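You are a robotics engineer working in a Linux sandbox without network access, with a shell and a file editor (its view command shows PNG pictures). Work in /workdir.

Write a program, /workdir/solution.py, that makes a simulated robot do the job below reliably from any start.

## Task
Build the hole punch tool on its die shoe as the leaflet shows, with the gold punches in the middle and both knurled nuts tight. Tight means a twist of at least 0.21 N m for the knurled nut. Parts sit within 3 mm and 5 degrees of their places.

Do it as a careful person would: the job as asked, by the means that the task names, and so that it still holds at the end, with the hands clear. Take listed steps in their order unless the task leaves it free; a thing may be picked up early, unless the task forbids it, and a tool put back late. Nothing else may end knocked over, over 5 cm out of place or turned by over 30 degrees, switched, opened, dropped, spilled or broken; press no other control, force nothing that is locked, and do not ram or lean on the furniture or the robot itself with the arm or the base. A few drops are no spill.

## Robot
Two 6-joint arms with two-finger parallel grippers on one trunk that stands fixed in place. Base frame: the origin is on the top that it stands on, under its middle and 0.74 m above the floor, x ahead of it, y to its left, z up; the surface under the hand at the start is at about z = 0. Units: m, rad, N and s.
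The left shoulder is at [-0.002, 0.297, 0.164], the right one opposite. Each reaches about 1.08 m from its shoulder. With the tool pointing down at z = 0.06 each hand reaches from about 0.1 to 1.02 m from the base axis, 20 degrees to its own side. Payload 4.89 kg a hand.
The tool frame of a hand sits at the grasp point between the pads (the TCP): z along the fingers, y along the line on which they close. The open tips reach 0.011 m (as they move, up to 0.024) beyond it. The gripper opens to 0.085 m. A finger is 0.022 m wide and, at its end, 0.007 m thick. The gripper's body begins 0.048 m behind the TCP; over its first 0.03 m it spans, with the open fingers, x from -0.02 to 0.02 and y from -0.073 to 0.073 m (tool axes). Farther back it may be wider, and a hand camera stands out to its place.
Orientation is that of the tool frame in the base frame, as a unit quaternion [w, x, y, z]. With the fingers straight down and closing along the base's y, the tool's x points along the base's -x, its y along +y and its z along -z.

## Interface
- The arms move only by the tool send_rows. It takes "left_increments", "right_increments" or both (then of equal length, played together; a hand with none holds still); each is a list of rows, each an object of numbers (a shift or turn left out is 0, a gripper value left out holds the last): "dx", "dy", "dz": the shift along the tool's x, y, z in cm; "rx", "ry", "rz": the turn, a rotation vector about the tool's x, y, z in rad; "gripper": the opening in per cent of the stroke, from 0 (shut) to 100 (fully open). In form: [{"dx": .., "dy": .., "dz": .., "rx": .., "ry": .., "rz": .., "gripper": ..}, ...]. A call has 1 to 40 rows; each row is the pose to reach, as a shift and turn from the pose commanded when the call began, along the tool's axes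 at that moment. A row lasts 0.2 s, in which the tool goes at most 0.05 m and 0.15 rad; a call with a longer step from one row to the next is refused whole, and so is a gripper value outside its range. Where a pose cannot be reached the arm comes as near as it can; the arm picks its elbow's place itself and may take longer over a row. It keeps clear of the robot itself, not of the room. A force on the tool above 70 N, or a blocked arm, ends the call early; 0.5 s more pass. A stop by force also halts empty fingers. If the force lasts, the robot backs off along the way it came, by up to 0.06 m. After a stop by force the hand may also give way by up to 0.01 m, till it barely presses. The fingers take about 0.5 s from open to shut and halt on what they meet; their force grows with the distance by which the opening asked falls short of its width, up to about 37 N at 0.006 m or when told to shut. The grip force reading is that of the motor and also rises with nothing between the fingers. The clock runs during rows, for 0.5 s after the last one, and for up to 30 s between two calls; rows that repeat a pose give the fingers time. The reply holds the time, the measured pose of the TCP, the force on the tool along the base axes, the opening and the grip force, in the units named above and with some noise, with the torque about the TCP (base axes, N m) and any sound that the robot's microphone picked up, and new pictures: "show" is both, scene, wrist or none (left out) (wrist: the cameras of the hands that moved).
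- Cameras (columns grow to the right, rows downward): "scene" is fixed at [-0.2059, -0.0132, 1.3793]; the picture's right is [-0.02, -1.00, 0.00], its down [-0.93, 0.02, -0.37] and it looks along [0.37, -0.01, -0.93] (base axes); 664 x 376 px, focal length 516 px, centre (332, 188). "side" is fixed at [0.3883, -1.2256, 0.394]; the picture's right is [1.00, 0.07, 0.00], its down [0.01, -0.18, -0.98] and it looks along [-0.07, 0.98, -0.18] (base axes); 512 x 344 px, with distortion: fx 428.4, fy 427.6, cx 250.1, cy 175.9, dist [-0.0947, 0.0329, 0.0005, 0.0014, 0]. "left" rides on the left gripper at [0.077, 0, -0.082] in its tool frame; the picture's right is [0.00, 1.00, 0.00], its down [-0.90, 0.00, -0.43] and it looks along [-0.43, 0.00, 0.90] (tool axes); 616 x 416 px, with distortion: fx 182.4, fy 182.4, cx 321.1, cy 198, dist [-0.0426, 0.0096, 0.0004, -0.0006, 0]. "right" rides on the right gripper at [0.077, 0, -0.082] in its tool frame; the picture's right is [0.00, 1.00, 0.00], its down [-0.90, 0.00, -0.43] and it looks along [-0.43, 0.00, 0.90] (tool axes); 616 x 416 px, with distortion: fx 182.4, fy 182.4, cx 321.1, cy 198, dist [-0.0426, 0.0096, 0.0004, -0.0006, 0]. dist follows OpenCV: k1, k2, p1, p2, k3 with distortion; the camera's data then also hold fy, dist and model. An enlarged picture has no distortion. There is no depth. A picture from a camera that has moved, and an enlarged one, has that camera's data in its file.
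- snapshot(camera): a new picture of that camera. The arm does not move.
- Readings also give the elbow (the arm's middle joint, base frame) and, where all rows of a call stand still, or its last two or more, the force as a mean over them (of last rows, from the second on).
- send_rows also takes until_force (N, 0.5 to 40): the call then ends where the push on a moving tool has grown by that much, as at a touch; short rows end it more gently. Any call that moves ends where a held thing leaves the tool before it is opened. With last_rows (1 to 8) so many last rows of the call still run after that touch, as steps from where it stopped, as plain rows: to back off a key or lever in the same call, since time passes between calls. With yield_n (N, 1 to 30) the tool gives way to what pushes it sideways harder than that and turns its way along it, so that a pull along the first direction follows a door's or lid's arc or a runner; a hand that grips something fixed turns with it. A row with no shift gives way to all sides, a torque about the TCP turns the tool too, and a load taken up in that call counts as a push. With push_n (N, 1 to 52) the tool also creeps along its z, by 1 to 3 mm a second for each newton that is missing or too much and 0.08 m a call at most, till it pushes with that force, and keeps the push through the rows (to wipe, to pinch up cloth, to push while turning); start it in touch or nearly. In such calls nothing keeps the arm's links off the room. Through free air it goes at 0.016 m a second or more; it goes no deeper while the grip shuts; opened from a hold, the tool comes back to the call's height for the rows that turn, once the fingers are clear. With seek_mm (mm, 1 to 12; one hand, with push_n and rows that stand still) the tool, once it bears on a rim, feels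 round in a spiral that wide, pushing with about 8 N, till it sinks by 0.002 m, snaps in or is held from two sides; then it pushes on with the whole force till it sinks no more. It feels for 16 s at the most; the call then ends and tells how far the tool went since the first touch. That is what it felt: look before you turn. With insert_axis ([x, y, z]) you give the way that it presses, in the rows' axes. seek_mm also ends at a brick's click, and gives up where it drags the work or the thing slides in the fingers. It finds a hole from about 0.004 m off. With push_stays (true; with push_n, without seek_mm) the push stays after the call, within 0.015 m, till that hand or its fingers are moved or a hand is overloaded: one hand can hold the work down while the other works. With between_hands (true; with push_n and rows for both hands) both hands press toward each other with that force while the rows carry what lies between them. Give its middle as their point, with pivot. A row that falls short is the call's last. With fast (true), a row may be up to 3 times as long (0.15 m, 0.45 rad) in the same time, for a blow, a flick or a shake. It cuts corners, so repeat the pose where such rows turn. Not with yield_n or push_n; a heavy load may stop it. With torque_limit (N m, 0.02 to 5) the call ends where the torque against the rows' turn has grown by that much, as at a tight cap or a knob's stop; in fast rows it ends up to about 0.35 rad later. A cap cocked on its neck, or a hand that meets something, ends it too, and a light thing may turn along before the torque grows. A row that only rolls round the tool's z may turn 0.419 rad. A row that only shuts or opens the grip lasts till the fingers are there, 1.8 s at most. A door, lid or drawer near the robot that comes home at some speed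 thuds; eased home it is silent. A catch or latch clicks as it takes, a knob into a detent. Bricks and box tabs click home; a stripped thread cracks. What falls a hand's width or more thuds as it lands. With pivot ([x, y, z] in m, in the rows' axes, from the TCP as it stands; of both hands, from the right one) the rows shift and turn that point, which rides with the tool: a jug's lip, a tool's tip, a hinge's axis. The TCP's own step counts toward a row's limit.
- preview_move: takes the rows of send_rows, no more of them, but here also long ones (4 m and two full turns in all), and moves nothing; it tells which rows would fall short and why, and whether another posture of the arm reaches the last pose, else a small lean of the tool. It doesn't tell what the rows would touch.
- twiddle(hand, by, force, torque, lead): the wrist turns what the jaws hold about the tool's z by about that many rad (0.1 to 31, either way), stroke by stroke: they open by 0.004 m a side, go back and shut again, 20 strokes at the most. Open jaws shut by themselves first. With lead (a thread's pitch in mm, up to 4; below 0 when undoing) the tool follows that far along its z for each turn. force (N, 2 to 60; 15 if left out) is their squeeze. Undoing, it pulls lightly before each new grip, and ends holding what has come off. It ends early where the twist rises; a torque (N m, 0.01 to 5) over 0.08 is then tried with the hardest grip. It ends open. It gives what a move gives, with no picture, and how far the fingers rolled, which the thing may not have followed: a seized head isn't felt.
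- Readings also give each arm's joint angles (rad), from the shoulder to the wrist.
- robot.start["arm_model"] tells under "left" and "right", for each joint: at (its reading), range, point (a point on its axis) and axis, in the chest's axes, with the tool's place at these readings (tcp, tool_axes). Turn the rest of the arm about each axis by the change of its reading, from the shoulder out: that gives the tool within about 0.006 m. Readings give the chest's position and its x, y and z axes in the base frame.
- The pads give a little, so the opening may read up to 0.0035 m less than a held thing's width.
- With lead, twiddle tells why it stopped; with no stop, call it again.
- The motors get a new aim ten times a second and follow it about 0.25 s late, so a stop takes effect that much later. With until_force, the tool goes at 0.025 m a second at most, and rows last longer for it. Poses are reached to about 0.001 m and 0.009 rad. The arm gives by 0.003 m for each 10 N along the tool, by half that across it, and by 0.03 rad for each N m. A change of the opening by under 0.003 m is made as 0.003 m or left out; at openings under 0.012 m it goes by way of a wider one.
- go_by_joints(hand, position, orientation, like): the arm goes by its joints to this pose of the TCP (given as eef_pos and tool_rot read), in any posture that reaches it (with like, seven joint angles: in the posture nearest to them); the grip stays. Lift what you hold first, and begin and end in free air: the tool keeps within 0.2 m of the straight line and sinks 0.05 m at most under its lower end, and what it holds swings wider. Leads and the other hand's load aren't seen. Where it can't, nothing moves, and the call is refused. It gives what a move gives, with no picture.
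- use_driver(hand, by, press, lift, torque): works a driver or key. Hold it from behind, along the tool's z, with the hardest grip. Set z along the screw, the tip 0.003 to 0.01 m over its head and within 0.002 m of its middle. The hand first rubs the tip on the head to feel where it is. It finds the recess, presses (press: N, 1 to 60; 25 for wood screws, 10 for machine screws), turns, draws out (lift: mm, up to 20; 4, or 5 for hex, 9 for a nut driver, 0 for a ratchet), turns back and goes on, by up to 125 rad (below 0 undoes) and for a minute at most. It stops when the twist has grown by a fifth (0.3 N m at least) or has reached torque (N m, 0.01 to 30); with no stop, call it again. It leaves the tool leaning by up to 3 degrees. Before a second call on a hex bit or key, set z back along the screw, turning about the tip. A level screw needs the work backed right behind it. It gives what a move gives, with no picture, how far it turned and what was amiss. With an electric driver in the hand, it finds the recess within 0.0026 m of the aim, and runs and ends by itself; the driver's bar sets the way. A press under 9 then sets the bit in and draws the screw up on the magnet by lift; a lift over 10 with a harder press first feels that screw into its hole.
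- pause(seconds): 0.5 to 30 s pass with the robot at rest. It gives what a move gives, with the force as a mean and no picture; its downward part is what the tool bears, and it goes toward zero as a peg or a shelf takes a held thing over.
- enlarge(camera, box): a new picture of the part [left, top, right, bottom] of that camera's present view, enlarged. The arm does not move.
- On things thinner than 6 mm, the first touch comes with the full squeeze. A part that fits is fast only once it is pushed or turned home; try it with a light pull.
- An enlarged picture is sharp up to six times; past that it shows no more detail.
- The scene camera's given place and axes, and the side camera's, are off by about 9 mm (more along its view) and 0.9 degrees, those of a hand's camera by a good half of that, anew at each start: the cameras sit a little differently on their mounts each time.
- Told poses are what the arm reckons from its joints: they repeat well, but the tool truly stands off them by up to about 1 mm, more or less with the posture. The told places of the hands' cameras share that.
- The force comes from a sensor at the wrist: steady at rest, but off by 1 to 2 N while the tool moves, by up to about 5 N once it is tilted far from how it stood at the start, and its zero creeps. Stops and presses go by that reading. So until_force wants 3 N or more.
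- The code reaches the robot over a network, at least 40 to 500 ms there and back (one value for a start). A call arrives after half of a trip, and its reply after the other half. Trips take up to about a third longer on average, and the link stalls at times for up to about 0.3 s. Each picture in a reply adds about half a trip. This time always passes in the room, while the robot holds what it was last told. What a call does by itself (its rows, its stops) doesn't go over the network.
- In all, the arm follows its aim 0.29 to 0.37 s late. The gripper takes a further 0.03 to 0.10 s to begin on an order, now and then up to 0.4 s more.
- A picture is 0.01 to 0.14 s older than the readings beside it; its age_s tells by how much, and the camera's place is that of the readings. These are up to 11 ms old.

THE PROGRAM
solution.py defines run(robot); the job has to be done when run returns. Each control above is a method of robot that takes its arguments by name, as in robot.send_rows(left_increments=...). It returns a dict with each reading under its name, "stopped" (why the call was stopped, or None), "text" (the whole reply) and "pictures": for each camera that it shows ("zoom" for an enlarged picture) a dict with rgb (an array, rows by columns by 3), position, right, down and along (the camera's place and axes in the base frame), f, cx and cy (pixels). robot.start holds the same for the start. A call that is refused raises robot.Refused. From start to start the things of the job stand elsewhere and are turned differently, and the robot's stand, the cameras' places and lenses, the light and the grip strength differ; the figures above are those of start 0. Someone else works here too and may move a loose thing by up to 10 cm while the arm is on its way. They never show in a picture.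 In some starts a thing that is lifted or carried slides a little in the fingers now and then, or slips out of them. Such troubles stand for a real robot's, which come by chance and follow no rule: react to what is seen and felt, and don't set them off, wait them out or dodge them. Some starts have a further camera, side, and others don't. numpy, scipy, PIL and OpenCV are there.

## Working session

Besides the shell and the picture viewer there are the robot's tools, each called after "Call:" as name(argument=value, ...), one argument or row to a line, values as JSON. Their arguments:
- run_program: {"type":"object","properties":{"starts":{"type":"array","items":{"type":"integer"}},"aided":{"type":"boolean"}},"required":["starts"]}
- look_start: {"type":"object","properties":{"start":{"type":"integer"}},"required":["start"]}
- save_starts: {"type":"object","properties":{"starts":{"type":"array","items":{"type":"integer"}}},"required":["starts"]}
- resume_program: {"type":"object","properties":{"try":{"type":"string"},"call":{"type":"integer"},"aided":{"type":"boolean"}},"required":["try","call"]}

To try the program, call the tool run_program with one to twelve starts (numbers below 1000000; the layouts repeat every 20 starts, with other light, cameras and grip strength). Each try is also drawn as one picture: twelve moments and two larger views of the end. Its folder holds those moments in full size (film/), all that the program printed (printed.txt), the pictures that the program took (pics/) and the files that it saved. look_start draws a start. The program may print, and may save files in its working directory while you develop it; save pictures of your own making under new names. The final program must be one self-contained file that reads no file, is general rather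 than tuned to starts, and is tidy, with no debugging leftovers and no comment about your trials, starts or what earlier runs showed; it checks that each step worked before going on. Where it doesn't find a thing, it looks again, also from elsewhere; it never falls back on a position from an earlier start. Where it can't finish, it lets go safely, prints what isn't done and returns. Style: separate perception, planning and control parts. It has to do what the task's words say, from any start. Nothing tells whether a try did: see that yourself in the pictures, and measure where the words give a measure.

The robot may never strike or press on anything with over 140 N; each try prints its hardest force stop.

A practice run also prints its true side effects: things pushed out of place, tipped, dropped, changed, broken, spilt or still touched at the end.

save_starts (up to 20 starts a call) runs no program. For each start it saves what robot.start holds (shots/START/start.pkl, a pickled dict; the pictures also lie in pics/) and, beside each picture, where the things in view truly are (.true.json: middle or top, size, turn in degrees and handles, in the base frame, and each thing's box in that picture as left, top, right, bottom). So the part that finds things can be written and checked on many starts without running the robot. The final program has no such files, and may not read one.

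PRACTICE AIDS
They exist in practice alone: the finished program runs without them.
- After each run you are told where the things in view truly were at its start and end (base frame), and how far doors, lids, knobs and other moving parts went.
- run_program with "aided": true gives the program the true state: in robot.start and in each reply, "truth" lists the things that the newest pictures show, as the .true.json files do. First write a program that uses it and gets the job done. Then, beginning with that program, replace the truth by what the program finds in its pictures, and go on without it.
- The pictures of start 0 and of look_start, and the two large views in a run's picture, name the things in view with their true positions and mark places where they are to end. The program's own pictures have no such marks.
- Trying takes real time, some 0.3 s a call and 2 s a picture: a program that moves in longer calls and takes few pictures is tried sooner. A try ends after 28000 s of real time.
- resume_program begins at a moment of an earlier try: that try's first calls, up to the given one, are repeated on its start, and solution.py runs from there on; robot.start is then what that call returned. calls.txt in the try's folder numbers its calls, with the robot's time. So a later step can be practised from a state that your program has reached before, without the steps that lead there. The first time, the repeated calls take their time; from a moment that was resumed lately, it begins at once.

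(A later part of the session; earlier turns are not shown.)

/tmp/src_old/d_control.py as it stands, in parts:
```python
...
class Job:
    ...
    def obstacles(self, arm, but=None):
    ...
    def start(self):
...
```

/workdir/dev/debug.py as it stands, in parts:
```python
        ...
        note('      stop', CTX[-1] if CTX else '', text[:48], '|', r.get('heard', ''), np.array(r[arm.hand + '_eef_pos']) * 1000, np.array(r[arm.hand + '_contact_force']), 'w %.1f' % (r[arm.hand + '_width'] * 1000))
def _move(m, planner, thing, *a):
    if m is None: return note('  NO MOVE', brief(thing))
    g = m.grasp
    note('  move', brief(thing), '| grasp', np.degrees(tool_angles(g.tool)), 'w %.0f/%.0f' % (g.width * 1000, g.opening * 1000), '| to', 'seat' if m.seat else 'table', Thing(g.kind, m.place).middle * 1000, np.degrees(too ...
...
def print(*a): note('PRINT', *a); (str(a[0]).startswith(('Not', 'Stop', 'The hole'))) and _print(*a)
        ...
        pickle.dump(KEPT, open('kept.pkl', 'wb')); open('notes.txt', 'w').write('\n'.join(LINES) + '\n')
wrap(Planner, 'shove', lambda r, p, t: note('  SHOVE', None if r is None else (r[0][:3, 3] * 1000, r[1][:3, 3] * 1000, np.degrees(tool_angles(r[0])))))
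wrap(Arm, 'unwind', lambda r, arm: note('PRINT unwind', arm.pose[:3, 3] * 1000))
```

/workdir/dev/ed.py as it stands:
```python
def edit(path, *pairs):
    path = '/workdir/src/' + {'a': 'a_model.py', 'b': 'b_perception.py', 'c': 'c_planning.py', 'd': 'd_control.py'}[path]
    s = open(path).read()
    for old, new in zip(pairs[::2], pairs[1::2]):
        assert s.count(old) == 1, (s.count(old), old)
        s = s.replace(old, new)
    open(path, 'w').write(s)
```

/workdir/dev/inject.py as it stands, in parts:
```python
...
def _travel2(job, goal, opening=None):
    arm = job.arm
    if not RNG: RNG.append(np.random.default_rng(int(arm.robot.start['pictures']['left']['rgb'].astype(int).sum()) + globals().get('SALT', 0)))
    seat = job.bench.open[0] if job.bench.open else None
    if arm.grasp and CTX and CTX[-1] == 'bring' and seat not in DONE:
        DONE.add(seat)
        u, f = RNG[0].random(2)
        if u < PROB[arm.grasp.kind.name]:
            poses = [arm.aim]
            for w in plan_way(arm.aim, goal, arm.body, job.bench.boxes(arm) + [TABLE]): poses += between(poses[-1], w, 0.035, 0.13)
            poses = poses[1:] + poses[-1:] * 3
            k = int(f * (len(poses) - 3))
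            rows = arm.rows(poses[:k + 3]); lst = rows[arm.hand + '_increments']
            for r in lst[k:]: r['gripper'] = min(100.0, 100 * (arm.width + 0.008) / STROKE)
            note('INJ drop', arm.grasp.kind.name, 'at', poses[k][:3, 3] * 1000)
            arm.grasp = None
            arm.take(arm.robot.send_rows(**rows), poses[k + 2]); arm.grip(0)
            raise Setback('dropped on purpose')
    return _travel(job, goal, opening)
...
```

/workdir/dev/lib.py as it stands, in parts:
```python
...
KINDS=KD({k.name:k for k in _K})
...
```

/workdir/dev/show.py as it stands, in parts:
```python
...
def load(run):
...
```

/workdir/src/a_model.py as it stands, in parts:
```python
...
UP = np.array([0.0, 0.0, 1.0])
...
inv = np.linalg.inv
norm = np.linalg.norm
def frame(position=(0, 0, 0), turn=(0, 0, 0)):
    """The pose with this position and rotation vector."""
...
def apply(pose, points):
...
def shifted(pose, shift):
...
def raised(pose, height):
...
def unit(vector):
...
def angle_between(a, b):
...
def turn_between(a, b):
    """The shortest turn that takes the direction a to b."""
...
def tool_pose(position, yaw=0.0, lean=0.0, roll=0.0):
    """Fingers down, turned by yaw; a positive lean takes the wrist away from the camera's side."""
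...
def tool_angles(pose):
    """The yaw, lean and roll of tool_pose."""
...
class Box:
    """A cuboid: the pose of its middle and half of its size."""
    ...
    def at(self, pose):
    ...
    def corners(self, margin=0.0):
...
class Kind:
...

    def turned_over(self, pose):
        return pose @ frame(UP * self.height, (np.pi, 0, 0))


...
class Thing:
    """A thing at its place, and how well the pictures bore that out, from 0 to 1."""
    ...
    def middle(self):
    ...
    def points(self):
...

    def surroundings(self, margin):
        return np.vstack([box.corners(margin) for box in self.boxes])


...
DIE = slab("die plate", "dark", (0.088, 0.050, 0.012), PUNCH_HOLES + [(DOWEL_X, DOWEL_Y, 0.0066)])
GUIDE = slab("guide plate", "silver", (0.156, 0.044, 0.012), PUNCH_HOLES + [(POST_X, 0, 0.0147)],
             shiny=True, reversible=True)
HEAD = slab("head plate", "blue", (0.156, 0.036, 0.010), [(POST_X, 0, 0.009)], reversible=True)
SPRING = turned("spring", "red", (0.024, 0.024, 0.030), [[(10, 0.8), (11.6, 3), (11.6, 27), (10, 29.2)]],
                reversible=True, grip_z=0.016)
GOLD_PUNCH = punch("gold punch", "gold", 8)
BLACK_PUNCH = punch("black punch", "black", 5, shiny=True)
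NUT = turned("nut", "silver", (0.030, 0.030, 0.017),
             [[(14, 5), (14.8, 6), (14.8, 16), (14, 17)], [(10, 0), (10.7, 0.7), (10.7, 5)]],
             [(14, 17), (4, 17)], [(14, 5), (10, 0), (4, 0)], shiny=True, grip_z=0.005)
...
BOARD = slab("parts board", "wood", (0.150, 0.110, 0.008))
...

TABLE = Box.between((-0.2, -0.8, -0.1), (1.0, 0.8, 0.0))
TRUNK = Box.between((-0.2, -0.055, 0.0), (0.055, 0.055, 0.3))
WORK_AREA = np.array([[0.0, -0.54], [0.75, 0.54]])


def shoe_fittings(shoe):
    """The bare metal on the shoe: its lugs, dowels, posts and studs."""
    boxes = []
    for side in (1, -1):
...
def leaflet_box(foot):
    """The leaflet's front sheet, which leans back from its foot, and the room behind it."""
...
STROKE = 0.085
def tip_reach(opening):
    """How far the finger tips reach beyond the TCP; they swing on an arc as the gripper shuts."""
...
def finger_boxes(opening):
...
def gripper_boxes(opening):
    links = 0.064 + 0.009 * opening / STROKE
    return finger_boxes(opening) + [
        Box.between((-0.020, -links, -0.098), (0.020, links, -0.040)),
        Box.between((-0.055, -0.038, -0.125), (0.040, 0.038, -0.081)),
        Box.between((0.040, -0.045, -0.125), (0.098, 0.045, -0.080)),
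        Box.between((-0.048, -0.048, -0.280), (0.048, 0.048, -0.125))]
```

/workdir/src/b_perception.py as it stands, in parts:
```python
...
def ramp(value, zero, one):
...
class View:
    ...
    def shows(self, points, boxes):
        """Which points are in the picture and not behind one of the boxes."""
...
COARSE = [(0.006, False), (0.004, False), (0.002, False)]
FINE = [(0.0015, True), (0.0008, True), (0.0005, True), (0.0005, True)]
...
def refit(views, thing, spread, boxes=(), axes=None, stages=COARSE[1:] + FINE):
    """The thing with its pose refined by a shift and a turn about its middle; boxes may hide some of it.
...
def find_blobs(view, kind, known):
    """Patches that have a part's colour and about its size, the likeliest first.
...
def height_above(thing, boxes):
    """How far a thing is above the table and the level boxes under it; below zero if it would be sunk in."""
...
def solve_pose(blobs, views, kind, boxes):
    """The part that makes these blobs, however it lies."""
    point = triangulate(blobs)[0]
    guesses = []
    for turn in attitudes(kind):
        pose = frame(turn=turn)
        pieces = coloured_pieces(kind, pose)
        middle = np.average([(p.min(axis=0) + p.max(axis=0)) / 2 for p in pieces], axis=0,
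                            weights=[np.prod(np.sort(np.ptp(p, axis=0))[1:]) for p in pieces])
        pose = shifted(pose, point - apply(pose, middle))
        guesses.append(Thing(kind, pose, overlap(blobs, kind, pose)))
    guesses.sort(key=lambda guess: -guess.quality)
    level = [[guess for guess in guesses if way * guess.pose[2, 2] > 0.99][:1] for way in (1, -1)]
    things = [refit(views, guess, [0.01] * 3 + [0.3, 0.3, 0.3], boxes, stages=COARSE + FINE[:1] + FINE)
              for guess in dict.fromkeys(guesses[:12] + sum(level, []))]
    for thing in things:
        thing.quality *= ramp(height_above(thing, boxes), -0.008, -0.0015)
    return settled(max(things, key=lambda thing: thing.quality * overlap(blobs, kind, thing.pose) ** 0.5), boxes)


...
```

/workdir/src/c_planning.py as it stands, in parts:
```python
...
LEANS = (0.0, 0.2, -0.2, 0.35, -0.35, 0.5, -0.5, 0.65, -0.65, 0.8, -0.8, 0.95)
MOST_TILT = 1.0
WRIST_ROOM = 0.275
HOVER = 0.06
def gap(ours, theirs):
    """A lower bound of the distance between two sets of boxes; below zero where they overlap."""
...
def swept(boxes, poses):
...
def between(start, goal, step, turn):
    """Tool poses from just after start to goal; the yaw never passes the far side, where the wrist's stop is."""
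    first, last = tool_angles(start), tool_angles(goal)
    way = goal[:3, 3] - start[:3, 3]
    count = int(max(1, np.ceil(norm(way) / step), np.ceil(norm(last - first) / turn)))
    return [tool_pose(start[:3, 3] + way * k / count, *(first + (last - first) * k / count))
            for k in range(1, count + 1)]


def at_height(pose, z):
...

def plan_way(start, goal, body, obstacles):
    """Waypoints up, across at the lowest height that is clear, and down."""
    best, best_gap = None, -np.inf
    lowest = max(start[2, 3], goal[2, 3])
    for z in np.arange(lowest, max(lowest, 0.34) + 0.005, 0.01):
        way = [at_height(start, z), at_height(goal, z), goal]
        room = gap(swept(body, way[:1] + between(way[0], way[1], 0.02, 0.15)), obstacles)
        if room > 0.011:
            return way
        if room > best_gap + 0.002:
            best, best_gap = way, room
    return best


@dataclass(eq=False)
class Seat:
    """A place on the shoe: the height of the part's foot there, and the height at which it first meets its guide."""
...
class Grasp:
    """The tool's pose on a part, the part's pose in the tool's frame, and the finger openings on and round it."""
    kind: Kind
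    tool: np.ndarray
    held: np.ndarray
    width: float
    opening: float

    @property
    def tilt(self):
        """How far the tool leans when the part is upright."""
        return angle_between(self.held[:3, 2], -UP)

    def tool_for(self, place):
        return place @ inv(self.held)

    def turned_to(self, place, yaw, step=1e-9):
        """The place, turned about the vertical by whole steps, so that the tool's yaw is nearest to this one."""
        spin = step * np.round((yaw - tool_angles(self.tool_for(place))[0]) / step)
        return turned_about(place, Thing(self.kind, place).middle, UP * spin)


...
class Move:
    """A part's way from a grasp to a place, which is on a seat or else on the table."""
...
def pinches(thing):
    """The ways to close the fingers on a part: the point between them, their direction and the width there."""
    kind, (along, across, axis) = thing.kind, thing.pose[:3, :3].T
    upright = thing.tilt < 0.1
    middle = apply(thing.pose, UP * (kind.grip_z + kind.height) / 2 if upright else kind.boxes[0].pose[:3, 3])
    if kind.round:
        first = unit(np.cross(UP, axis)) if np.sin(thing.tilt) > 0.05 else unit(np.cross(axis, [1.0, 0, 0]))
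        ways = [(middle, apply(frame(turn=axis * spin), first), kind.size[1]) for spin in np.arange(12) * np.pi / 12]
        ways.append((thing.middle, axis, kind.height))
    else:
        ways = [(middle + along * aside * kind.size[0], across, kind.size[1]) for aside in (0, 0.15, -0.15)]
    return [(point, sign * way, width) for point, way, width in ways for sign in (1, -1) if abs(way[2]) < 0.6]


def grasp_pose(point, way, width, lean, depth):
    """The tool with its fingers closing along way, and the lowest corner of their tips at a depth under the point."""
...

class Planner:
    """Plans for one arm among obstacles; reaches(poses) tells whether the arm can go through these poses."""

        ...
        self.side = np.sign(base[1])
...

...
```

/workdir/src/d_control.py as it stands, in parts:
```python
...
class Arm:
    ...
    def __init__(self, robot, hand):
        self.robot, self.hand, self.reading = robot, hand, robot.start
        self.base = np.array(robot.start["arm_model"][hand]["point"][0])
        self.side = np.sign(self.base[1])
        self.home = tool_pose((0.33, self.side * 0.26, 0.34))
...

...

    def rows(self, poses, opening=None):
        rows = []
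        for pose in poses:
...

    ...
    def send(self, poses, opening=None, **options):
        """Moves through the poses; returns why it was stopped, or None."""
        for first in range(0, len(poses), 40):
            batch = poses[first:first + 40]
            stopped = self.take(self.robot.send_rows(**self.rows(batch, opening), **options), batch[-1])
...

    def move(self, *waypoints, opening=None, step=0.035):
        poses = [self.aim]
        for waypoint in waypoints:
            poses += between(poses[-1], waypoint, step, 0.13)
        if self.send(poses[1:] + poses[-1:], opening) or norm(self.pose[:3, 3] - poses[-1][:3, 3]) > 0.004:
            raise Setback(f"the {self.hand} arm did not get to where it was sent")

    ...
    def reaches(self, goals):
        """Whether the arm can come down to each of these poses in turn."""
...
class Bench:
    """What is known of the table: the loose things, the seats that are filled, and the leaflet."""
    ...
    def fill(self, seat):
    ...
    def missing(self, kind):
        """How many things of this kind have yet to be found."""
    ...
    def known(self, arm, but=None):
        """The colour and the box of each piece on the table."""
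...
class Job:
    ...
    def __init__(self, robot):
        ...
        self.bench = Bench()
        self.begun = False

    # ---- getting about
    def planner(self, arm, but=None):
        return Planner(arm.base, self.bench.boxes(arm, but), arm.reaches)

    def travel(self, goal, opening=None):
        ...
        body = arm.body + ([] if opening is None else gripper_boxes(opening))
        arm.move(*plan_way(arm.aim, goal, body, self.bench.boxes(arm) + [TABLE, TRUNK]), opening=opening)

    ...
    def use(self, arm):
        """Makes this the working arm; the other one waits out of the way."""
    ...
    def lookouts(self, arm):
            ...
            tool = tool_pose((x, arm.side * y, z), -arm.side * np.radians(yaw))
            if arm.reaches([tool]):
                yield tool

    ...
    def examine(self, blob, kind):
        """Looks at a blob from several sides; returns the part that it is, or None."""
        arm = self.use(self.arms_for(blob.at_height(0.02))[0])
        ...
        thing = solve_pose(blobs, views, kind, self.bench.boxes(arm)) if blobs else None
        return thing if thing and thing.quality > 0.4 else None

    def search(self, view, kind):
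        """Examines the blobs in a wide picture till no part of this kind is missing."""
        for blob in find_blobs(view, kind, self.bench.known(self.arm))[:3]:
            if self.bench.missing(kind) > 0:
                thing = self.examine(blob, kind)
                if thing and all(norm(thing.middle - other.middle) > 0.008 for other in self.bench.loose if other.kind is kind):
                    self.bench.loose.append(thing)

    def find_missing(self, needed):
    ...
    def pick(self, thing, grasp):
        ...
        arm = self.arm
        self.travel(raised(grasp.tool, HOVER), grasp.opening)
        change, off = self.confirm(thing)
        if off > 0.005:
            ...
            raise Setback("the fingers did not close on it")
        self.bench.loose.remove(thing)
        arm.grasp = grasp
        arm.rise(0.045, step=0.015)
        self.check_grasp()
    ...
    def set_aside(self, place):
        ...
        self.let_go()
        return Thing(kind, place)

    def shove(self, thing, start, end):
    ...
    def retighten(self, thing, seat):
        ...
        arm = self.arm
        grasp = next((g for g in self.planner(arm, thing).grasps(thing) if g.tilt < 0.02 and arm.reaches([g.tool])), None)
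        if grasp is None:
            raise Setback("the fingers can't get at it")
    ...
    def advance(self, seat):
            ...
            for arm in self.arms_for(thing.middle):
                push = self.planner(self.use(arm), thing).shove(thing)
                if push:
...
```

View /workdir/pics/m.png

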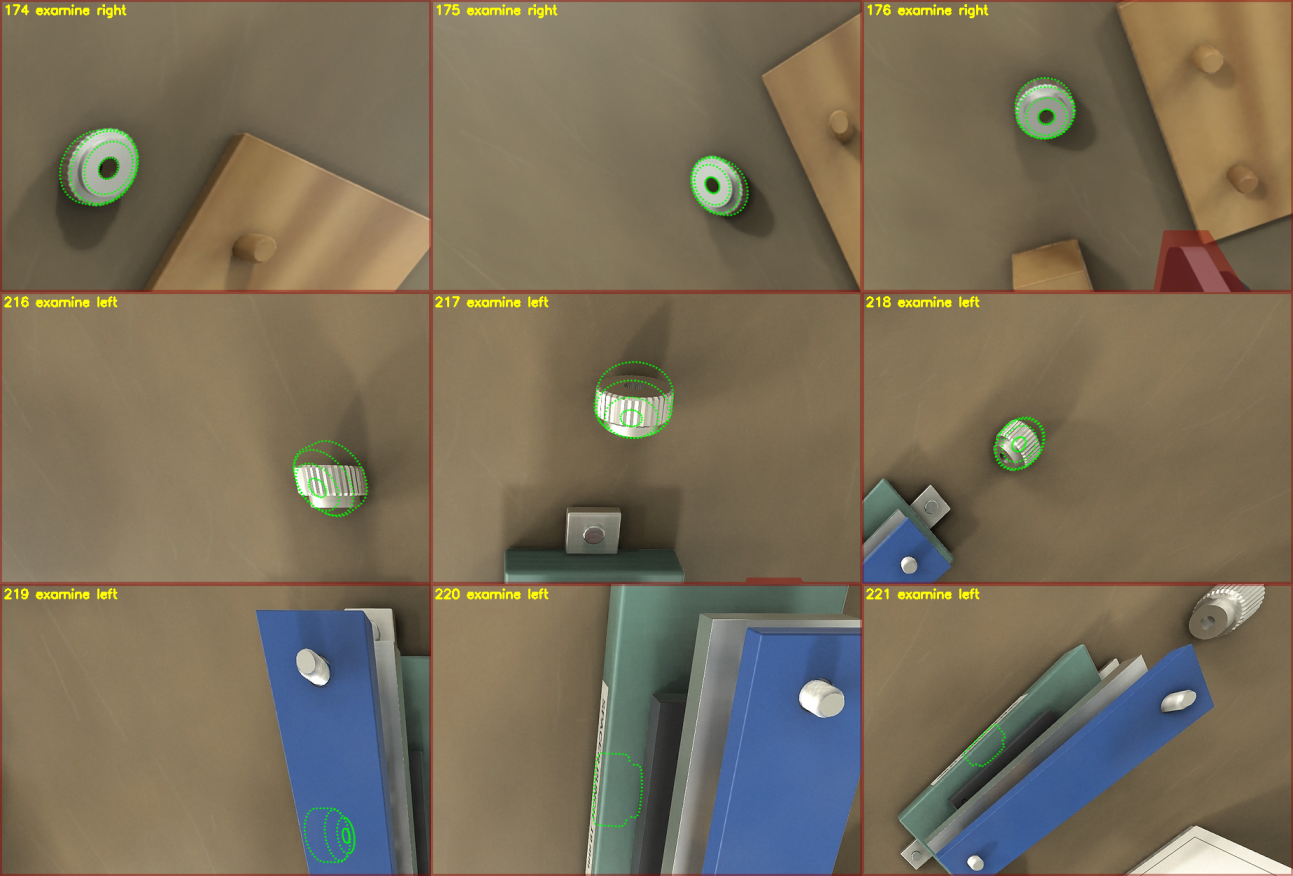

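```bash
cd /workdir && cp -r src /tmp/src_023 && cd dev && python3 - <<'E'
from ed import edit
edit('a',
"""TABLE = Box.between((-0.2, -0.8, -0.1), (1.0, 0.8, 0.0))
TRUNK = Box.between((-0.2, -0.055, 0.0), (0.055, 0.055, 0.3))
WORK_AREA = np.array([[0.0, -0.54], [0.75, 0.54]])
""","""TRUNK = Box.between((-0.2, -0.055, 0.0), (0.055, 0.055, 0.3))
WORK_AREA = np.array([[0.0, -0.56], [0.75, 0.56]])

# The trunk, the table, and the space beyond its far edge and its sides, where there may be walls.
ROOM = [TRUNK, Box.between((-1, -1, -0.2), (1, 1, 0)), Box.between((0.79, -1, 0), (1, 1, 1.5)),
        Box.between((-1, 0.62, 0), (1, 1, 1.5)), Box.between((-1, -1, 0), (1, -0.62, 1.5))]
""",
"""        Box.between((-0.048, -0.048, -0.280), (0.048, 0.048, -0.125))]
""",'''        Box.between((-0.048, -0.048, -0.280), (0.048, 0.048, -0.125))]


UPPER_ARM, FOREARM, WRIST_OFFSET = 0.425, 0.392, 0.134


def arm_boxes(base, tool):
    """Cubes round an arm's wrist joints, forearm and elbow; base is on its first axis, level with the shoulder."""
    side, wrist = np.sign(base[1]), apply(tool, (0, 0, -0.242))
    way = (wrist - base) * [1, 1, 0]
    ahead = apply(frame(turn=UP * side * np.arcsin(min(1, WRIST_OFFSET / norm(way)))), unit(way))
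    outward = side * np.cross(UP, ahead)
    joint = wrist - 0.1 * side * unit(np.cross(tool[:3, 2], outward))
    span = joint + WRIST_OFFSET * outward - base
    bend = np.arccos(np.clip((UPPER_ARM ** 2 + span @ span - FOREARM ** 2) / (2 * UPPER_ARM * norm(span)), -1, 1))
    slope = np.arctan2(span[2], span @ ahead) + bend
    elbow = base + UPPER_ARM * (np.cos(slope) * ahead + np.sin(slope) * UP)
    middles = [joint, joint + 0.06 * outward, *np.linspace(base + span, elbow, 5)]
    return [Box(frame(middle), np.full(3, half)) for middle, half in zip(middles, [0.045] * 6 + [0.06])]
''',
'''    def turned_over(self, pose):
''','''    @property
    def rests(self):
        """The tilts at which it can rest on the table."""
        return (0, np.pi / 2, np.pi) if self.height < 2 * self.size[1] else (np.pi / 2,)

    def turned_over(self, pose):
''',
'''    def surroundings(self, margin):
''','''    @property
    def on_table(self):
        return Thing(self.kind, raised(self.pose, -self.points[:, 2].min()))

    def surroundings(self, margin):
''')
s=open('/workdir/src/c_planning.py').read()
a=s.index('def plan_way'); b=s.index('@dataclass(eq=False)\nclass Seat')
s=s[:a]+'''def through(start, waypoints, step, turn):
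    poses = [start]
    for waypoint in waypoints:
        poses += between(poses[-1], waypoint, step, turn)
    return poses[1:]


'''+s[b:]
a=s.index('class Planner')
s=s[:a]+'''def first(items, count):
    return itertools.islice(items, count)


class Planner:
    """Plans for one arm among obstacles.

    reaches(poses) tells whether the arm can come down to these poses in turn; failed lists the tool's poses
    in grasps that came to nothing.
    """

    def __init__(self, base, obstacles, reaches, failed=()):
        self.base, self.obstacles, self.reaches, self.failed = base, obstacles + ROOM, reaches, failed
        self.side = np.sign(base[1])
        self.yaws = -self.side * np.radians([90, 45, 135, 0, -45, -90])
        self.spots = {}

    def strain(self, tool):
        """How awkward a pose is for the arm; 10 or more if it is out of its range."""
        yaw, lean, roll = tool_angles(tool)
        cramped = max(0, WRIST_ROOM - norm(apply(tool, (0, 0, -0.25))[:2] - self.base[:2]))
        beyond = not -1.9 < -self.side * yaw < 2.7
        return 4 * abs(lean) + 8 * abs(roll) + 0.2 * abs(yaw + self.side * np.pi / 2) + 100 * cramped + 10 * beyond

    def clear(self, body, tool, margin):
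        """Whether the body, which rides with the tool, and the arm keep clear on the way down to a pose."""
        poses = [tool, raised(tool, HOVER / 3), raised(tool, HOVER)]
        return (self.strain(tool) < 10 and gap(swept(body, poses), self.obstacles) > margin
                and gap(arm_boxes(self.base, poses[0]) + arm_boxes(self.base, poses[-1]), self.obstacles) > 0)

    def way(self, start, goal, body):
        """Waypoints that go straight up or down, across at a height that is clear, and up or down to the goal."""
        low, high = sorted((start[2, 3], goal[2, 3]))
        best, best_room = None, -np.inf
        for z in sorted(np.arange(high, low - 0.005, -0.01).tolist() + np.arange(high + 0.01, 0.35, 0.01).tolist(),
                        key=lambda z: abs(z - high)):
            way = [at_height(start, z), at_height(goal, z), goal]
            links = [box for pose in through(start, way, 0.05, 0.3) for box in arm_boxes(self.base, pose)]
            room = min(gap(swept(body, way[:1] + between(way[0], way[1], 0.02, 0.15)), self.obstacles) - 0.011,
                       gap(links, self.obstacles))
            if room > 0:
                return way
            if room > best_room + 0.002:
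                best, best_room = way, room
        return best

    def grasps(self, thing, tilt=0.0, within=np.pi):
        """The grasps that are clear and in reach, the best first, of those whose tilt is near enough to this one."""
        kind, options = thing.kind, []
        floor = thing.points[:, 2].min() + (kind.grip_z if thing.tilt < 0.1 else 0.002)
        for key, ((point, way, width), lean) in enumerate(itertools.product(pinches(thing), LEANS)):
            deepest = min(point[2] - floor, 0.009 if kind.round or abs(thing.pose[2, 2]) < 0.6 else 0.005)
            for shallow in (0, 0.003):
                tool = grasp_pose(point, way, width, lean, deepest - shallow)
                held = inv(tool) @ thing.pose
                held = kind.turned_over(held) if kind.reversible and held[2, 2] > 0 else held
                if abs(angle_between(held[:3, 2], -UP) - tilt) < within:
                    cost = self.strain(tool) + 600 * shallow + (0 if kind.round else 40 * norm(point - thing.middle))
                    cost += 2 * sum(abs(tool - other).max() < 0.3 and norm(tool[:3, 3] - other[:3, 3]) < 0.012
                                    for other in self.failed)
                    options += [(cost + tight, key, Grasp(kind, tool, held, width, min(width + spare, STROKE)))
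                                for spare, tight in ((0.024, 0), (0.012, 0.3), (0.006, 1.4))]
        taken = set()
        for _, key, grasp in sorted(options, key=lambda option: option[0]):
            body = gripper_boxes(grasp.opening) + finger_boxes(grasp.width)
            if key not in taken and self.clear(body, grasp.tool, 0.0012):
                taken.add(key)
                if self.reaches([grasp.tool]):
                    yield grasp

    def releases(self, grasp, places):
        """Those of the places at which the fingers have room to let go."""
        body = gripper_boxes(grasp.width + 0.004) + finger_boxes(grasp.width)
        return (place for place in places if self.clear(body, grasp.tool_for(place), -0.0005))

    def seat_places(self, grasp, seat, shoe):
        """Places on the seat; a round part that a leaning tool can't bring quite home falls the rest of the way."""
        kind, home = grasp.kind, seat.thing(shoe).pose
        shorts = (0, 0.006, 0.012) if kind.round and grasp.tilt > 0.4 else (0,)
        yaws, step = (self.yaws, 1e-9) if kind.round else (self.yaws[::5], np.pi)
        return self.releases(grasp, (grasp.turned_to(raised(home, short), yaw, step)
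                                     for short in shorts for yaw in yaws))

    def free_spots(self, kind):
        """A few places on the table with room round them, those that suit the arm first."""
        if kind not in self.spots:
            reach, found = 0.03 + max(kind.size) / 2, []
            room = Box.between((-reach, -reach, 0.002), (reach, reach, 0.15))
            spots = [np.array([x, y, 0]) for x in np.arange(0.16, 0.5, 0.02) for y in np.arange(-0.44, 0.45, 0.02)]
            for spot in sorted(spots, key=lambda spot: norm(spot - [0.33, self.side * 0.15, 0])):
                if (len(found) < 6 and all(norm(spot - other) > 0.07 for other in found)
                        and gap([room.at(frame(spot))], self.obstacles) > 0):
                    found.append(spot)
            self.spots[kind] = found
        return self.spots[kind]

    def table_places(self, grasp, tilt):
        """Places where the part rests on the table at this tilt, or just above them where the fingers are in the way."""
        kind, to_wrist = grasp.kind, -grasp.held[2, :3]
        up = np.cos(tilt) * UP + np.sin(tilt) * unit(to_wrist * ([1, 1, 0] if kind.round else [1, 0, 0]))
        if norm(up) < 0.9 or angle_between(up, to_wrist) > MOST_TILT:
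            return iter(())
        pose = tool_pose((0, 0, 0)) @ grasp.held
        thing = Thing(kind, frame(turn=turn_between(pose[:3, :3] @ up, UP)) @ pose).on_table
        tips = np.vstack([box.at(grasp.tool_for(thing.pose)).corners() for box in finger_boxes(grasp.width)])
        foot = np.r_[thing.middle[:2], max(-0.010, min(0, tips[:, 2].min() - 0.0005))]
        return self.releases(grasp, (grasp.turned_to(shifted(thing.pose, spot - foot), yaw)
                                     for spot in self.free_spots(kind) for yaw in self.yaws))

    def table_moves(self, thing, tilt):
        for grasp in first(self.grasps(thing, tilt, MOST_TILT), 12):
            for place in first(self.table_places(grasp, tilt), 12):
                if self.reaches([grasp.tool, grasp.tool_for(place)]):
                    yield Move(grasp, place)

    def progress(self, thing, seat, shoe):
        """A move onto the seat or, failing that, one that leaves the part more nearly upright on the table."""
        for grasp in first(self.grasps(thing, 0, 0.02 if thing.kind is NUT else MOST_TILT), 24):
            for place in first(self.seat_places(grasp, seat, shoe), 3):
                if self.reaches([grasp.tool, grasp.tool_for(place)]):
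                    return Move(grasp, place, seat)
        better = [tilt for tilt in thing.kind.rests if tilt < thing.tilt - 0.15]
        return next((move for tilt in better for move in self.table_moves(thing, tilt)), None)

    def move(self, thing, seat, shoe):
        """The next move with a part: one that makes progress, or else one to a place from which it can."""
        tilts = sorted(thing.kind.rests, key=lambda tilt: abs(tilt - thing.tilt))[:2]
        detours = (move for tilt in tilts for move in first(self.table_moves(thing, tilt), 24)
                   if self.progress(Thing(thing.kind, move.place).on_table, seat, shoe))
        return self.progress(thing, seat, shoe) or next(detours, None)

    def pusher(self, thing, heading, length):
        """The tool's poses before and after its shut fingers have pushed a part this far, or None."""
        way = apply(frame(turn=UP * heading), (1, 0, 0))
        tips = thing.middle - way * (np.max((thing.middle - thing.points) @ way) + 0.016)
        tips[2] = thing.points[:, 2].min() + 0.003
        yaws = (heading + np.arange(4) * np.pi / 2 + np.pi) % (2 * np.pi) - np.pi
        for aside in (0, 0.006, -0.006):
            tools = [tool_pose(tips + aside * np.cross(UP, way) + UP * 0.011 * abs(np.sin(lean)), yaw, lean)
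                     @ frame(-UP * tip_reach(0)) for yaw, lean in itertools.product(yaws, (0, 0.35, -0.35))]
            for tool in sorted(tools, key=self.strain):
                path = [shifted(tool, way * step) for step in np.linspace(0, length + 0.005, 7)]
                if all(self.clear(gripper_boxes(0), pose, 0.001) for pose in path) and self.reaches(path[::6]):
                    return path[::6]
        return None

    def shove(self, thing, seat, shoe):
        """The start and the end of a push that takes a part out of a tight spot, or None."""
        lengthwise = thing.pose[:3, 2 if thing.kind.round else 0]
        headings = np.arctan2(lengthwise[1], lengthwise[0]) + np.radians([0, 180, 90, 270, 45, 135, 225, 315])
        tight = min(0, gap(swept(thing.boxes, [frame(UP * 0.002)]), self.obstacles)) - 0.002
        for length, heading in itertools.product((0.03, 0.06, 0.09, 0.12), headings):
            shifts = np.linspace(0, length, 13)[:, None] * [np.cos(heading), np.sin(heading), 0]
            if gap(swept(thing.boxes, [frame(shift + UP * 0.002) for shift in shifts]), self.obstacles) > tight:
                push = self.pusher(thing, heading, length)
                if push and self.move(Thing(thing.kind, shifted(thing.pose, shifts[-1])), seat, shoe):
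                    return push
        return None

    def put_aside(self, grasp):
        """A place on the table for a part that is in the hand."""
        places = (place for tilt in grasp.kind.rests for place in self.table_places(grasp, tilt))
        return next((place for place in places if self.reaches([grasp.tool_for(place)])), None)

    def can_look_from(self, tool):
        return self.strain(tool) < 2 and self.clear(gripper_boxes(STROKE), tool, 0.015) and self.reaches([tool])

    def viewpoints(self, point, mount):
        """Up to three tool poses from which the camera sees the point from different sides."""
        found = []
        for bearing in np.radians([0, 120, 240, 60, 180, 300]):
            eye = np.array([point[0] + 0.10 * np.cos(bearing), point[1] + 0.10 * np.sin(bearing), 0.25])
            for yaw in self.yaws:
                tool = tool_pose((0, 0, 0), yaw)
                tool = shifted(tool, eye - (tool @ mount)[:3, 3])
                x, y, z = apply(inv(tool @ mount), [*point[:2], 0.02])
                if len(found) < 3 and -0.65 < y / z < 0.1 and abs(x / z) < 0.8 and self.can_look_from(tool):
                    found.append(tool)
                    break
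        return found
'''
s=s.replace('''    first, last = tool_angles(start), tool_angles(goal)
    way = goal[:3, 3] - start[:3, 3]
    count = int(max(1, np.ceil(norm(way) / step), np.ceil(norm(last - first) / turn)))
    return [tool_pose(start[:3, 3] + way * k / count, *(first + (last - first) * k / count))
            for k in range(1, count + 1)]''','''    angles = tool_angles(start)
    way, swing = goal[:3, 3] - start[:3, 3], tool_angles(goal) - angles
    count = int(max(1, np.ceil(norm(way) / step), np.ceil(norm(swing) / turn)))
    return [tool_pose(start[:3, 3] + way * k / count, *(angles + swing * k / count)) for k in range(1, count + 1)]''')
s=s.replace('''        first = unit(np.cross(UP, axis)) if np.sin(thing.tilt) > 0.05 else unit(np.cross(axis, [1.0, 0, 0]))
        ways = [(middle, apply(frame(turn=axis * spin), first), kind.size[1])''','''        level = unit(np.cross(UP, axis)) if np.sin(thing.tilt) > 0.05 else unit(np.cross(axis, [1.0, 0, 0]))
        ways = [(middle, apply(frame(turn=axis * spin), level), kind.size[1])''')
open('/workdir/src/c_planning.py','w').write(s)
edit('d',
'''        self.base = np.array(robot.start["arm_model"][hand]["point"][0])
''','''        self.base = np.add(robot.start["chest position"], robot.start["arm_model"][hand]["point"][0])
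''',
'''        poses = [self.aim]
        for waypoint in waypoints:
            poses += between(poses[-1], waypoint, step, 0.13)
        if self.send(poses[1:] + poses[-1:], opening)''','''        poses = through(self.aim, waypoints, step, 0.13)
        if self.send(poses + poses[-1:], opening)''',
'''        for first in range(0, len(poses), 40):
            batch = poses[first:first + 40]''','''        for index in range(0, len(poses), 40):
            batch = poses[index:index + 40]''',
'''    def rows(self, poses, opening=None):
''','''    @property
    def room(self):
        """The boxes that the other arm has to keep out of."""
        boxes = swept(self.body, [self.aim]) + arm_boxes(self.base, self.aim)
        return [Box(box.pose, box.half + 0.02) for box in boxes]

    def rows(self, poses, opening=None):
''',
'''        return Planner(arm.base, self.bench.boxes(arm, but), arm.reaches)
''','''        other = next(other for other in self.arms if other is not arm)
        return Planner(arm.base, self.bench.boxes(arm, but) + other.room, arm.reaches, self.failed)
''',
"arm.move(*plan_way(arm.aim, goal, body, self.bench.boxes(arm) + [TABLE, TRUNK]), opening=opening)","arm.move(*self.planner(arm).way(arm.aim, goal, body), opening=opening)",
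"        self.begun = False\n","        self.failed = []\n        self.begun = False\n",
"            if arm.reaches([tool]):\n                yield tool","            if self.planner(arm).can_look_from(tool):\n                yield tool",
'''        self.travel(raised(grasp.tool, HOVER), grasp.opening)
        change, off''','''        self.failed.append(grasp.tool)
        self.travel(raised(grasp.tool, HOVER), grasp.opening)
        change, off''',
'''        self.bench.loose.remove(thing)
        arm.grasp = grasp
''','''        self.failed.pop()
        self.bench.loose.remove(thing)
        arm.grasp = grasp
''',
"        return Thing(kind, place)\n","        return Thing(kind, place).on_table\n",
"        grasp = next((g for g in self.planner(arm, thing).grasps(thing) if g.tilt < 0.02 and arm.reaches([g.tool])), None)\n","        grasp = next(self.planner(arm, thing).grasps(thing, 0, 0.02), None)\n",
"self.planner(self.use(arm), thing).shove(thing)","self.planner(self.use(arm), thing).shove(thing, seat, arm.shoe)",
'''        for blob in find_blobs(view, kind, self.bench.known(self.arm))[:3]:
            if self.bench.missing(kind) > 0:
                thing = self.examine(blob, kind)
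                if thing and all(norm(thing.middle - other.middle) > 0.008 for other in self.bench.loose if other.kind is kind):
                    self.bench.loose.append(thing)
''','''        bench, things = self.bench, []
        for blob in find_blobs(view, kind, bench.known(self.arm))[:4]:
            if sum(thing.quality > 0.58 for thing in things) < bench.missing(kind):
                things += self.examine(blob, kind)
        for thing in sorted(things, key=lambda thing: -thing.quality):
            others = [other for other in bench.loose if other.kind is kind]
            if bench.missing(kind) > 0 and all(norm(thing.middle - other.middle) > 0.008 for other in others):
                bench.loose.append(thing)
''',
'''returns the part that it is, or None."""''','''returns the part that it is, if it is one, in a list."""''',
'''        return thing if thing and thing.quality > 0.4 else None''','''        return [thing] if thing and thing.quality > 0.38 else []''')
edit('b',
'''    level = [[guess for guess in guesses if way * guess.pose[2, 2] > 0.99][:1] for way in (1, -1)]
    things = [refit(views, guess, [0.01] * 3 + [0.3, 0.3, 0.3], boxes, stages=COARSE + FINE[:1] + FINE)
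              for guess in dict.fromkeys(guesses[:12] + sum(level, []))]
    for thing in things:
        thing.quality *= ramp(height_above(thing, boxes), -0.008, -0.0015)
''','''    resting = [guess for tilt, count in ((0, 1), (np.pi / 2, 6), (np.pi, 1))
               for guess in [guess for guess in guesses if abs(guess.tilt - tilt) < 0.1][:count]]
    things = [refit(views, guess, [0.01] * 3 + [0.3, 0.3, 0.3], boxes, stages=COARSE + FINE[:1] + FINE)
              for guess in dict.fromkeys(guesses[:10] + resting)]
    for thing in things:
        shown = np.mean([view.shows(apply(thing.pose, kind.solids[0]), boxes) for view in views])
        thing.quality *= ramp(height_above(thing, boxes), -0.008, -0.0015) * ramp(shown, 0.2, 0.45)
''')
E
cd .. && python3 - <<'E'
import pickle
s=pickle.load(open('/workdir/shots/0/start.pkl','rb')); print([k for k in s]); print(s.get('chest position'))
E
sed -i "s/for w in plan_way(arm.aim, goal, arm.body, job.bench.boxes(arm) + \[TABLE\])/for w in job.planner(arm).way(arm.aim, goal, arm.body)/" dev/inject.py
sed -i "s/wrap(Planner, 'shove', lambda r, p, t:/wrap(Planner, 'shove', lambda r, p, *a:/; s/^def _move(m, planner, thing, \*a):/def _move(m, planner, thing, *a):\n    if 'shove' in CTX: return/" dev/debug.py; cat /tmp/t.py | head -40
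```

```text
['stopped', 'text', 'clock', 'left_eef_pos', 'left_tool_rot', 'left_contact_force', 'left_ft_torque', 'left_width', 'left_grip_force', 'left_joint angles', 'left_elbow', 'right_eef_pos', 'right_tool_rot', 'right_contact_force', 'right_ft_torque', 'right_width', 'right_grip_force', 'right_joint angles', 'right_elbow', 'chest position', 'chest axes', 'pictures', 'arm_model']
[0.0, -0.0, 0.164]
import sys; sys.path.insert(0,'/workdir/dev')
from show import *
ims=[]
for s in (4,7):
    K=load(f'019_start{s}')
    for i,e in enumerate(K):
        if e['tag']!='zoom': continue
        es=[x for x in K[i+1:i+4] if x['tag']=='close' and x['truth']==e['truth']]
        if len(es)<2: continue
        kind=KINDS[e['kind']]; shoe=e['shoe']; c=np.array(e['truth']['centre'])
        known=[('green',b) for b in Thing(SHOE,shoe).boxes]+[('silver',b) for b in shoe_fittings(shoe)]
        t0=time.time()
        sv=view_of(K[i-1]); bl=find_blobs(sv,kind,known)
        if not bl: print('no blob',kind.name); continue
        b=min(bl,key=lambda b:norm(b.at_height(c[2])-c))
        views=[view_of(x) for x in es]
        g=same_blobs(b,views,kind,known)
        if not g: print('no group',kind.name); continue
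        t=solve_pose(g,views,kind,[b for _,b in known])
        print(s,i,kind.name,len(bl),len(g),'tri',(triangulate(g)[0]-c)*1000,'err',(t.middle-c)*1000,'tilt %.0f'%np.degrees(t.tilt),e['truth']['tilt'],'q %.2f ov %.2f'%(t.quality,overlap(g,kind,t.pose)),'t %.1f'%(time.time()-t0))
        ims.append(draw(views[0],[t]))
mont(ims,'/workdir/pics/m.png',4,0.6)
```

```bash
cd /workdir && python3 - <<'E'
import json,glob
f=glob.glob('/workdir/shots/10/**/*scene*.true.json',recursive=True)[0]; d=json.load(open(f)); print(f,type(d)); print(str(d)[:700])
E
cat lay.py | head -20
```

```text
/workdir/shots/10/pics/000_scene.true.json <class 'dict'>
{'time_s': 0.0, 'things': [{'name': 'black die plate', 'centre': [0.177, 0.264, 0.006], 'size': [0.088, 0.05, 0.012], 'yaw': -116.0, 'tilt': 0, 'foot_top_z': [0.0, 0.012], 'box': [212, 226, 249, 254]}, {'name': 'silver guide plate', 'centre': [0.307, 0.29, 0.006], 'size': [0.156, 0.044, 0.012], 'yaw': -86.0, 'tilt': 0, 'foot_top_z': [0.0, 0.012], 'box': [195, 186, 250, 208]}, {'name': 'blue head plate', 'centre': [0.405, 0.243, 0.005], 'size': [0.156, 0.036, 0.01], 'yaw': -83.0, 'tilt': 0, 'foot_top_z': [0.0, 0.01], 'box': [212, 156, 266, 176]}, {'name': 'thin black punch', 'centre': [0.465, -0.205, 0.024], 'size': [0.014, 0.014, 0.04], 'yaw': -126.0, 'tilt': 0, 'foot_top_z': [0.004, 0.044]}
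import pickle, json, numpy as np, cv2, glob
ims=[]
for s in range(20):
    st=pickle.load(open(f'shots/{s}/start.pkl','rb'))
    T={}
    for f in glob.glob(f'shots/{s}/pics/*.true.json'):
        for t in json.load(open(f))['things']:
            T[(t['name'],tuple(t['centre']))]=t
    print('start',s,list(st['pictures']), st['left_eef_pos'],st['right_eef_pos'], st['chest position'])
    for k in sorted(T): 
        t=T[k]; print('   ',t['name'],t['centre'],t['size'],t['yaw'])
    im=st['pictures']['scene']['rgb'][:,:,::-1].copy()
    cv2.putText(im,str(s),(5,25),0,1,(0,255,255),2)
    ims.append(im)
for j in range(0,20,6):
    g=ims[j:j+6]
    while len(g)<6: g.append(np.zeros_like(ims[0]))
    g=[cv2.resize(a,(664,376)) for a in g]
    cv2.imwrite(f'pics/lay{j}.png',np.vstack([np.hstack(g[i:i+2]) for i in (0,2,4)]))
```

```bash
cd /workdir && cat > dev/sim.py <<'E'
from lib import *
import json
exec(open('/workdir/src/d_control.py').read())
BASES={1:np.array([0.06,0.42,0.164]),-1:np.array([0.06,-0.42,0.164])}
HOMES={s:tool_pose((0.33,s*0.26,0.34)) for s in (1,-1)}
SHOE_POSE=frame((0.33,0.02,0),UP*-np.pi/2)
class A: shoe=SHOE_POSE
def layout(s):
    T={}
    for f in glob.glob(f'/workdir/shots/{s}/pics/*.true.json'):
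        for t in json.load(open(f))['things']: T[(t['name'],tuple(t['centre']))]=t
    b=Bench()
    for t in T.values():
        c=np.array(t['centre']); yaw=np.radians(t['yaw'])
        if t['name']=='leaflet':
            d=np.array([np.cos(yaw),np.sin(yaw),0]); n=np.array([-d[1],d[0],0]); m=c*[1,1,0]-n*0.09
            b.leaflet[0]=leaflet_box(np.array([m+d*0.17,m-d*0.17])); continue
        k=KINDS[t['name']]; z=0 if k is BOARD else c[2]-k.height/2
        b.loose.append(Thing(k,frame((*c[:2],z),UP*yaw*(not k.round))))
    return b
def planner(b,side,but=None):
    o=-side; room=[Box(x.pose,x.half+0.02) for x in swept(gripper_boxes(STROKE),[HOMES[o]])+arm_boxes(BASES[o],HOMES[o])]
    def reaches(ps): return all(0.14<norm(arm_boxes(BASES[side],p)[2].pose[:3,3]-BASES[side])<0.8 for p in ps)
    return Planner(BASES[side],b.boxes(A,but)+room,reaches)
def elbow(side,start,way): return max(abs(arm_boxes(BASES[side],p)[-1].pose[1,3]) for p in through(start,way,0.02,0.1))
def plan(b,thing,seat):
    for side in sorted((1,-1),key=lambda s:-s*thing.middle[1]):
        m=planner(b,side,thing).move(thing,seat,SHOE_POSE)
        if m: return side,m
    for side in sorted((1,-1),key=lambda s:-s*thing.middle[1]):
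        m=planner(b,side,thing).shove(thing,seat,SHOE_POSE)
        if m: return side,m
    return 0,None
def chain(b,thing,seat):
    out=[]; ey=0
    for k in range(7):
        side,m=plan(b,thing,seat)
        if m is None: return out+['STUCK'],ey
        b.loose.remove(thing)
        if not isinstance(m,Move):
            d=m[1][:3,3]-m[0][:3,3]; out.append('shove%d'%(norm(d)*1000)); thing=Thing(thing.kind,shifted(thing.pose,d-unit(d)*0.005)); b.loose.append(thing); continue
        p=planner(b,side); g=m.grasp; a=raised(g.tool,HOVER); z=raised(g.tool_for(m.place),0.05)
        ey=max(ey,elbow(side,HOMES[side],p.way(HOMES[side],a,gripper_boxes(g.opening))),elbow(side,a,p.way(a,z,gripper_boxes(g.width)+Thing(g.kind,g.held).boxes)))
        out.append('%s%.0f>%.0f%s'%('L' if side>0 else 'R',np.degrees(tool_angles(g.tool)[1]),np.degrees(tool_angles(z)[1]),'' if m.seat else '(t%.0f)'%np.degrees(Thing(g.kind,m.place).tilt)))
        if m.seat: return out,ey
        thing=Thing(g.kind,m.place).on_table; b.loose.append(thing)
    return out+['LOOP'],ey
def upto(b,kind):
    while b.open[0].kind is not kind:
        s=b.open[0]; b.fill(s); ts=[t for t in b.loose if t.kind is s.kind]
        if ts: b.loose.remove(ts[0])
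if __name__=='__main__':
  if sys.argv[1]=='nat':
    for s in range(20):
        b=layout(s); res=[]; E=0; t0=time.time()
        while b.open:
            seat=b.open[0]; ts=[t for t in b.loose if t.kind is seat.kind]
            if ts:
                o,e=chain(b,ts[0],seat); E=max(E,e)
                if o not in (['L0>0'],['R0>0'],['L-0>-0'],['R-0>-0'],['L-0>0'],['R-0>0'],['L0>-0'],['R0>-0']): res.append((seat.kind.name,o))
            b.fill(seat)
        print(s,'elbow %.3f'%E,'t %.0f'%(time.time()-t0),res)
  else:
    rng=np.random.default_rng(int(sys.argv[2])); 
    for i in range(int(sys.argv[3])):
        s=rng.integers(20); b=layout(s); kind=[SPRING,GOLD_PUNCH,BLACK_PUNCH,NUT,NUT,DIE,GUIDE,HEAD][rng.integers(8)]; upto(b,kind)
        ts=[t for t in b.loose if t.kind is kind]
        if not ts: continue
        b.loose.remove(ts[0]); tilt=0 if not kind.round else rng.choice([t for t in kind.rests if t<3 or not kind.reversible])
        while True:
            p=[rng.uniform(0.13,0.52),rng.uniform(-0.33,0.2) if kind.round else rng.uniform(-0.05,0.36),0]
            t=Thing(kind,frame(p,UP*rng.uniform(-np.pi,np.pi))@frame(turn=(0,tilt,0))).on_table
            g=gap(t.boxes,b.boxes(A))
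            if 0<g<(0.003 if i%2 else 1): break
        b.loose.append(t); t0=time.time(); o,e=chain(b,t,b.open[0])
        print(i,'lay',s,kind.name,(t.middle[:2]*1000).round(),'tilt %.0f gap %.0f'%(np.degrees(tilt),g*1000),' '.join(o),'e %.3f t %.0f'%(e,time.time()-t0),flush=True)
E
cd dev && (timeout 550 python3 sim.py nat > /tmp/nat.txt 2>&1 & timeout 550 python3 sim.py rnd 1 40 > /tmp/r1.txt 2>&1; wait); cat /tmp/nat.txt /tmp/r1.txt | cut -c1-170
```

```text
0 elbow 0.559 t 2 []
1 elbow 0.535 t 2 [('spring', ['R11>11']), ('nut', ['R20>20(t0)', 'R0>0'])]
2 elbow 0.572 t 3 []
3 elbow 0.557 t 2 [('die plate', ['L11>11'])]
4 elbow 0.572 t 3 [('die plate', ['L29>29']), ('guide plate', ['L11>11'])]
5 elbow 0.571 t 3 [('die plate', ['L11>11'])]
6 elbow 0.566 t 2 []
7 elbow 0.560 t 3 [('die plate', ['L11>11']), ('nut', ['R11>11(t0)', 'R0>0'])]
8 elbow 0.559 t 3 [('spring', ['R11>11']), ('nut', ['R11>11(t0)', 'R0>0'])]
9 elbow 0.562 t 3 [('die plate', ['L11>11']), ('spring', ['R11>11']), ('nut', ['R11>11(t0)', 'R0>0'])]
10 elbow 0.575 t 2 [('die plate', ['L29>29'])]
11 elbow 0.548 t 2 [('head plate', ['L-11>-11'])]
12 elbow 0.558 t 1 [('spring', ['R11>11'])]
13 elbow 0.562 t 3 [('die plate', ['L11>11'])]
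14 elbow 0.544 t 2 [('spring', ['R11>11'])]
15 elbow 0.523 t 2 []
16 elbow 0.562 t 3 [('spring', ['R11>11']), ('nut', ['R11>11(t0)', 'R0>0'])]
17 elbow 0.558 t 2 [('die plate', ['L20>20']), ('guide plate', ['L11>11'])]
18 elbow 0.545 t 2 [('die plate', ['L20>20'])]
19 elbow 0.559 t 2 []
0 lay 9 nut [186. 173.] tilt 180 gap 87 L-37>53(t90) L-36>53(t0) L0>0 e 0.544 t 1
1 lay 19 guide plate [239. 149.] tilt 0 gap 2 L0>0 e 0.524 t 0
2 lay 8 die plate [193. 348.] tilt 0 gap 63 L29>29 e 0.462 t 0
3 lay 19 black punch [388.  95.] tilt 90 gap 2 shove34 L-37>53 e 0.448 t 4
4 lay 2 guide plate [145. 167.] tilt 0 gap 77 L0>0 e 0.570 t 1
5 lay 18 black punch [ 284. -143.] tilt 90 gap 2 STUCK e 0.000 t 5
6 lay 1 die plate [446.  90.] tilt 0 gap 13 L0>0 e 0.454 t 0
7 lay 3 guide plate [234.  66.] tilt 0 gap 1 L0>0 e 0.509 t 0
8 lay 3 black punch [170. 115.] tilt 90 gap 108 L0>0(t90) L-37>53 e 0.558 t 1
9 lay 14 guide plate [422. -16.] tilt 0 gap 2 R11>11 e 0.458 t 0
10 lay 3 head plate [255. 234.] tilt 0 gap 102 L0>0 e 0.487 t 0
11 lay 5 head plate [443. 140.] tilt 0 gap 2 L0>0 e 0.448 t 0
12 lay 17 guide plate [134. 144.] tilt 0 gap 94 L0>0 e 0.566 t 1
13 lay 19 black punch [496. 139.] tilt 90 gap 2 shove34 L0>0(t90) L-37>53 e 0.468 t 4
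14 lay 17 guide plate [266. 282.] tilt 0 gap 91 L-20>-20 e 0.451 t 0
15 lay 19 gold punch [ 353. -207.] tilt 90 gap 0 R-20>0(t90) R-37>53 e 0.471 t 1
16 lay 9 die plate [148.  45.] tilt 0 gap 92 L11>11 e 0.524 t 0
17 lay 0 die plate [491. 151.] tilt 0 gap 2 STUCK e 0.000 t 18
18 lay 8 guide plate [172. 143.] tilt 0 gap 68 L0>0 e 0.560 t 0
19 lay 17 nut [ 315. -194.] tilt 90 gap 1 R0>0(t90) R-37>53(t0) R0>0 e 0.535 t 1
20 lay 4 black punch [ 216. -312.] tilt 90 gap 59 R20>0(t90) R-37>53 e 0.559 t 1
21 lay 5 spring [ 348. -275.] tilt 0 gap 1 R0>0 e 0.454 t 0
22 lay 6 nut [ 226. -249.] tilt 90 gap 22 R-37>53(t0) R0>0 e 0.541 t 0
23 lay 11 die plate [289. 267.] tilt 0 gap 1 L0>0 e 0.469 t 0
24 lay 7 nut [239. -13.] tilt 90 gap 36 R-37>53(t0) R0>0 e 0.502 t 1
25 lay 7 nut [504.  -9.] tilt 90 gap 2 R-11>0(t90) R46>-44(t0) R0>0 e 0.490 t 1
26 lay 19 guide plate [408. 324.] tilt 0 gap 51 L0>0 e 0.439 t 0
27 lay 5 gold punch [381.   1.] tilt 90 gap 2 STUCK e 0.000 t 6
28 lay 7 head plate [328. 274.] tilt 0 gap 109 L0>0 e 0.459 t 0
29 lay 15 gold punch [ 362. -204.] tilt 90 gap 1 shove34 R-11>-11(t90) R37>-53 e 0.472 t 6
30 lay 1 black punch [253. -71.] tilt 90 gap 30 R0>0(t90) R-37>53 e 0.504 t 1
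31 lay 9 die plate [238. -43.] tilt 0 gap 2 R0>0 e 0.503 t 0
32 lay 4 black punch [ 238. -131.] tilt 90 gap 58 R0>0(t90) R-37>53 e 0.559 t 1
33 lay 15 nut [ 392. -260.] tilt 180 gap 1 R-37>53(t90) R-37>53(t0) R0>-0 e 0.490 t 1
34 lay 13 guide plate [229. 194.] tilt 0 gap 29 L0>0 e 0.522 t 0
35 lay 15 head plate [424. -16.] tilt 0 gap 1 R0>0 e 0.461 t 0
36 lay 19 spring [437.  -3.] tilt 90 gap 52 R0>0(t90) R-37>53 e 0.494 t 1
37 lay 1 head plate [213.  -5.] tilt 0 gap 3 R0>0 e 0.506 t 0
38 lay 14 guide plate [161. 299.] tilt 0 gap 136 L37>37 e 0.440 t 0
39 lay 5 nut [ 269. -201.] tilt 180 gap 1 R0>0(t180) R-37>53(t90) R0>0(t90) R-37>53(t0) R0>-0 e 0.521 t 3
```

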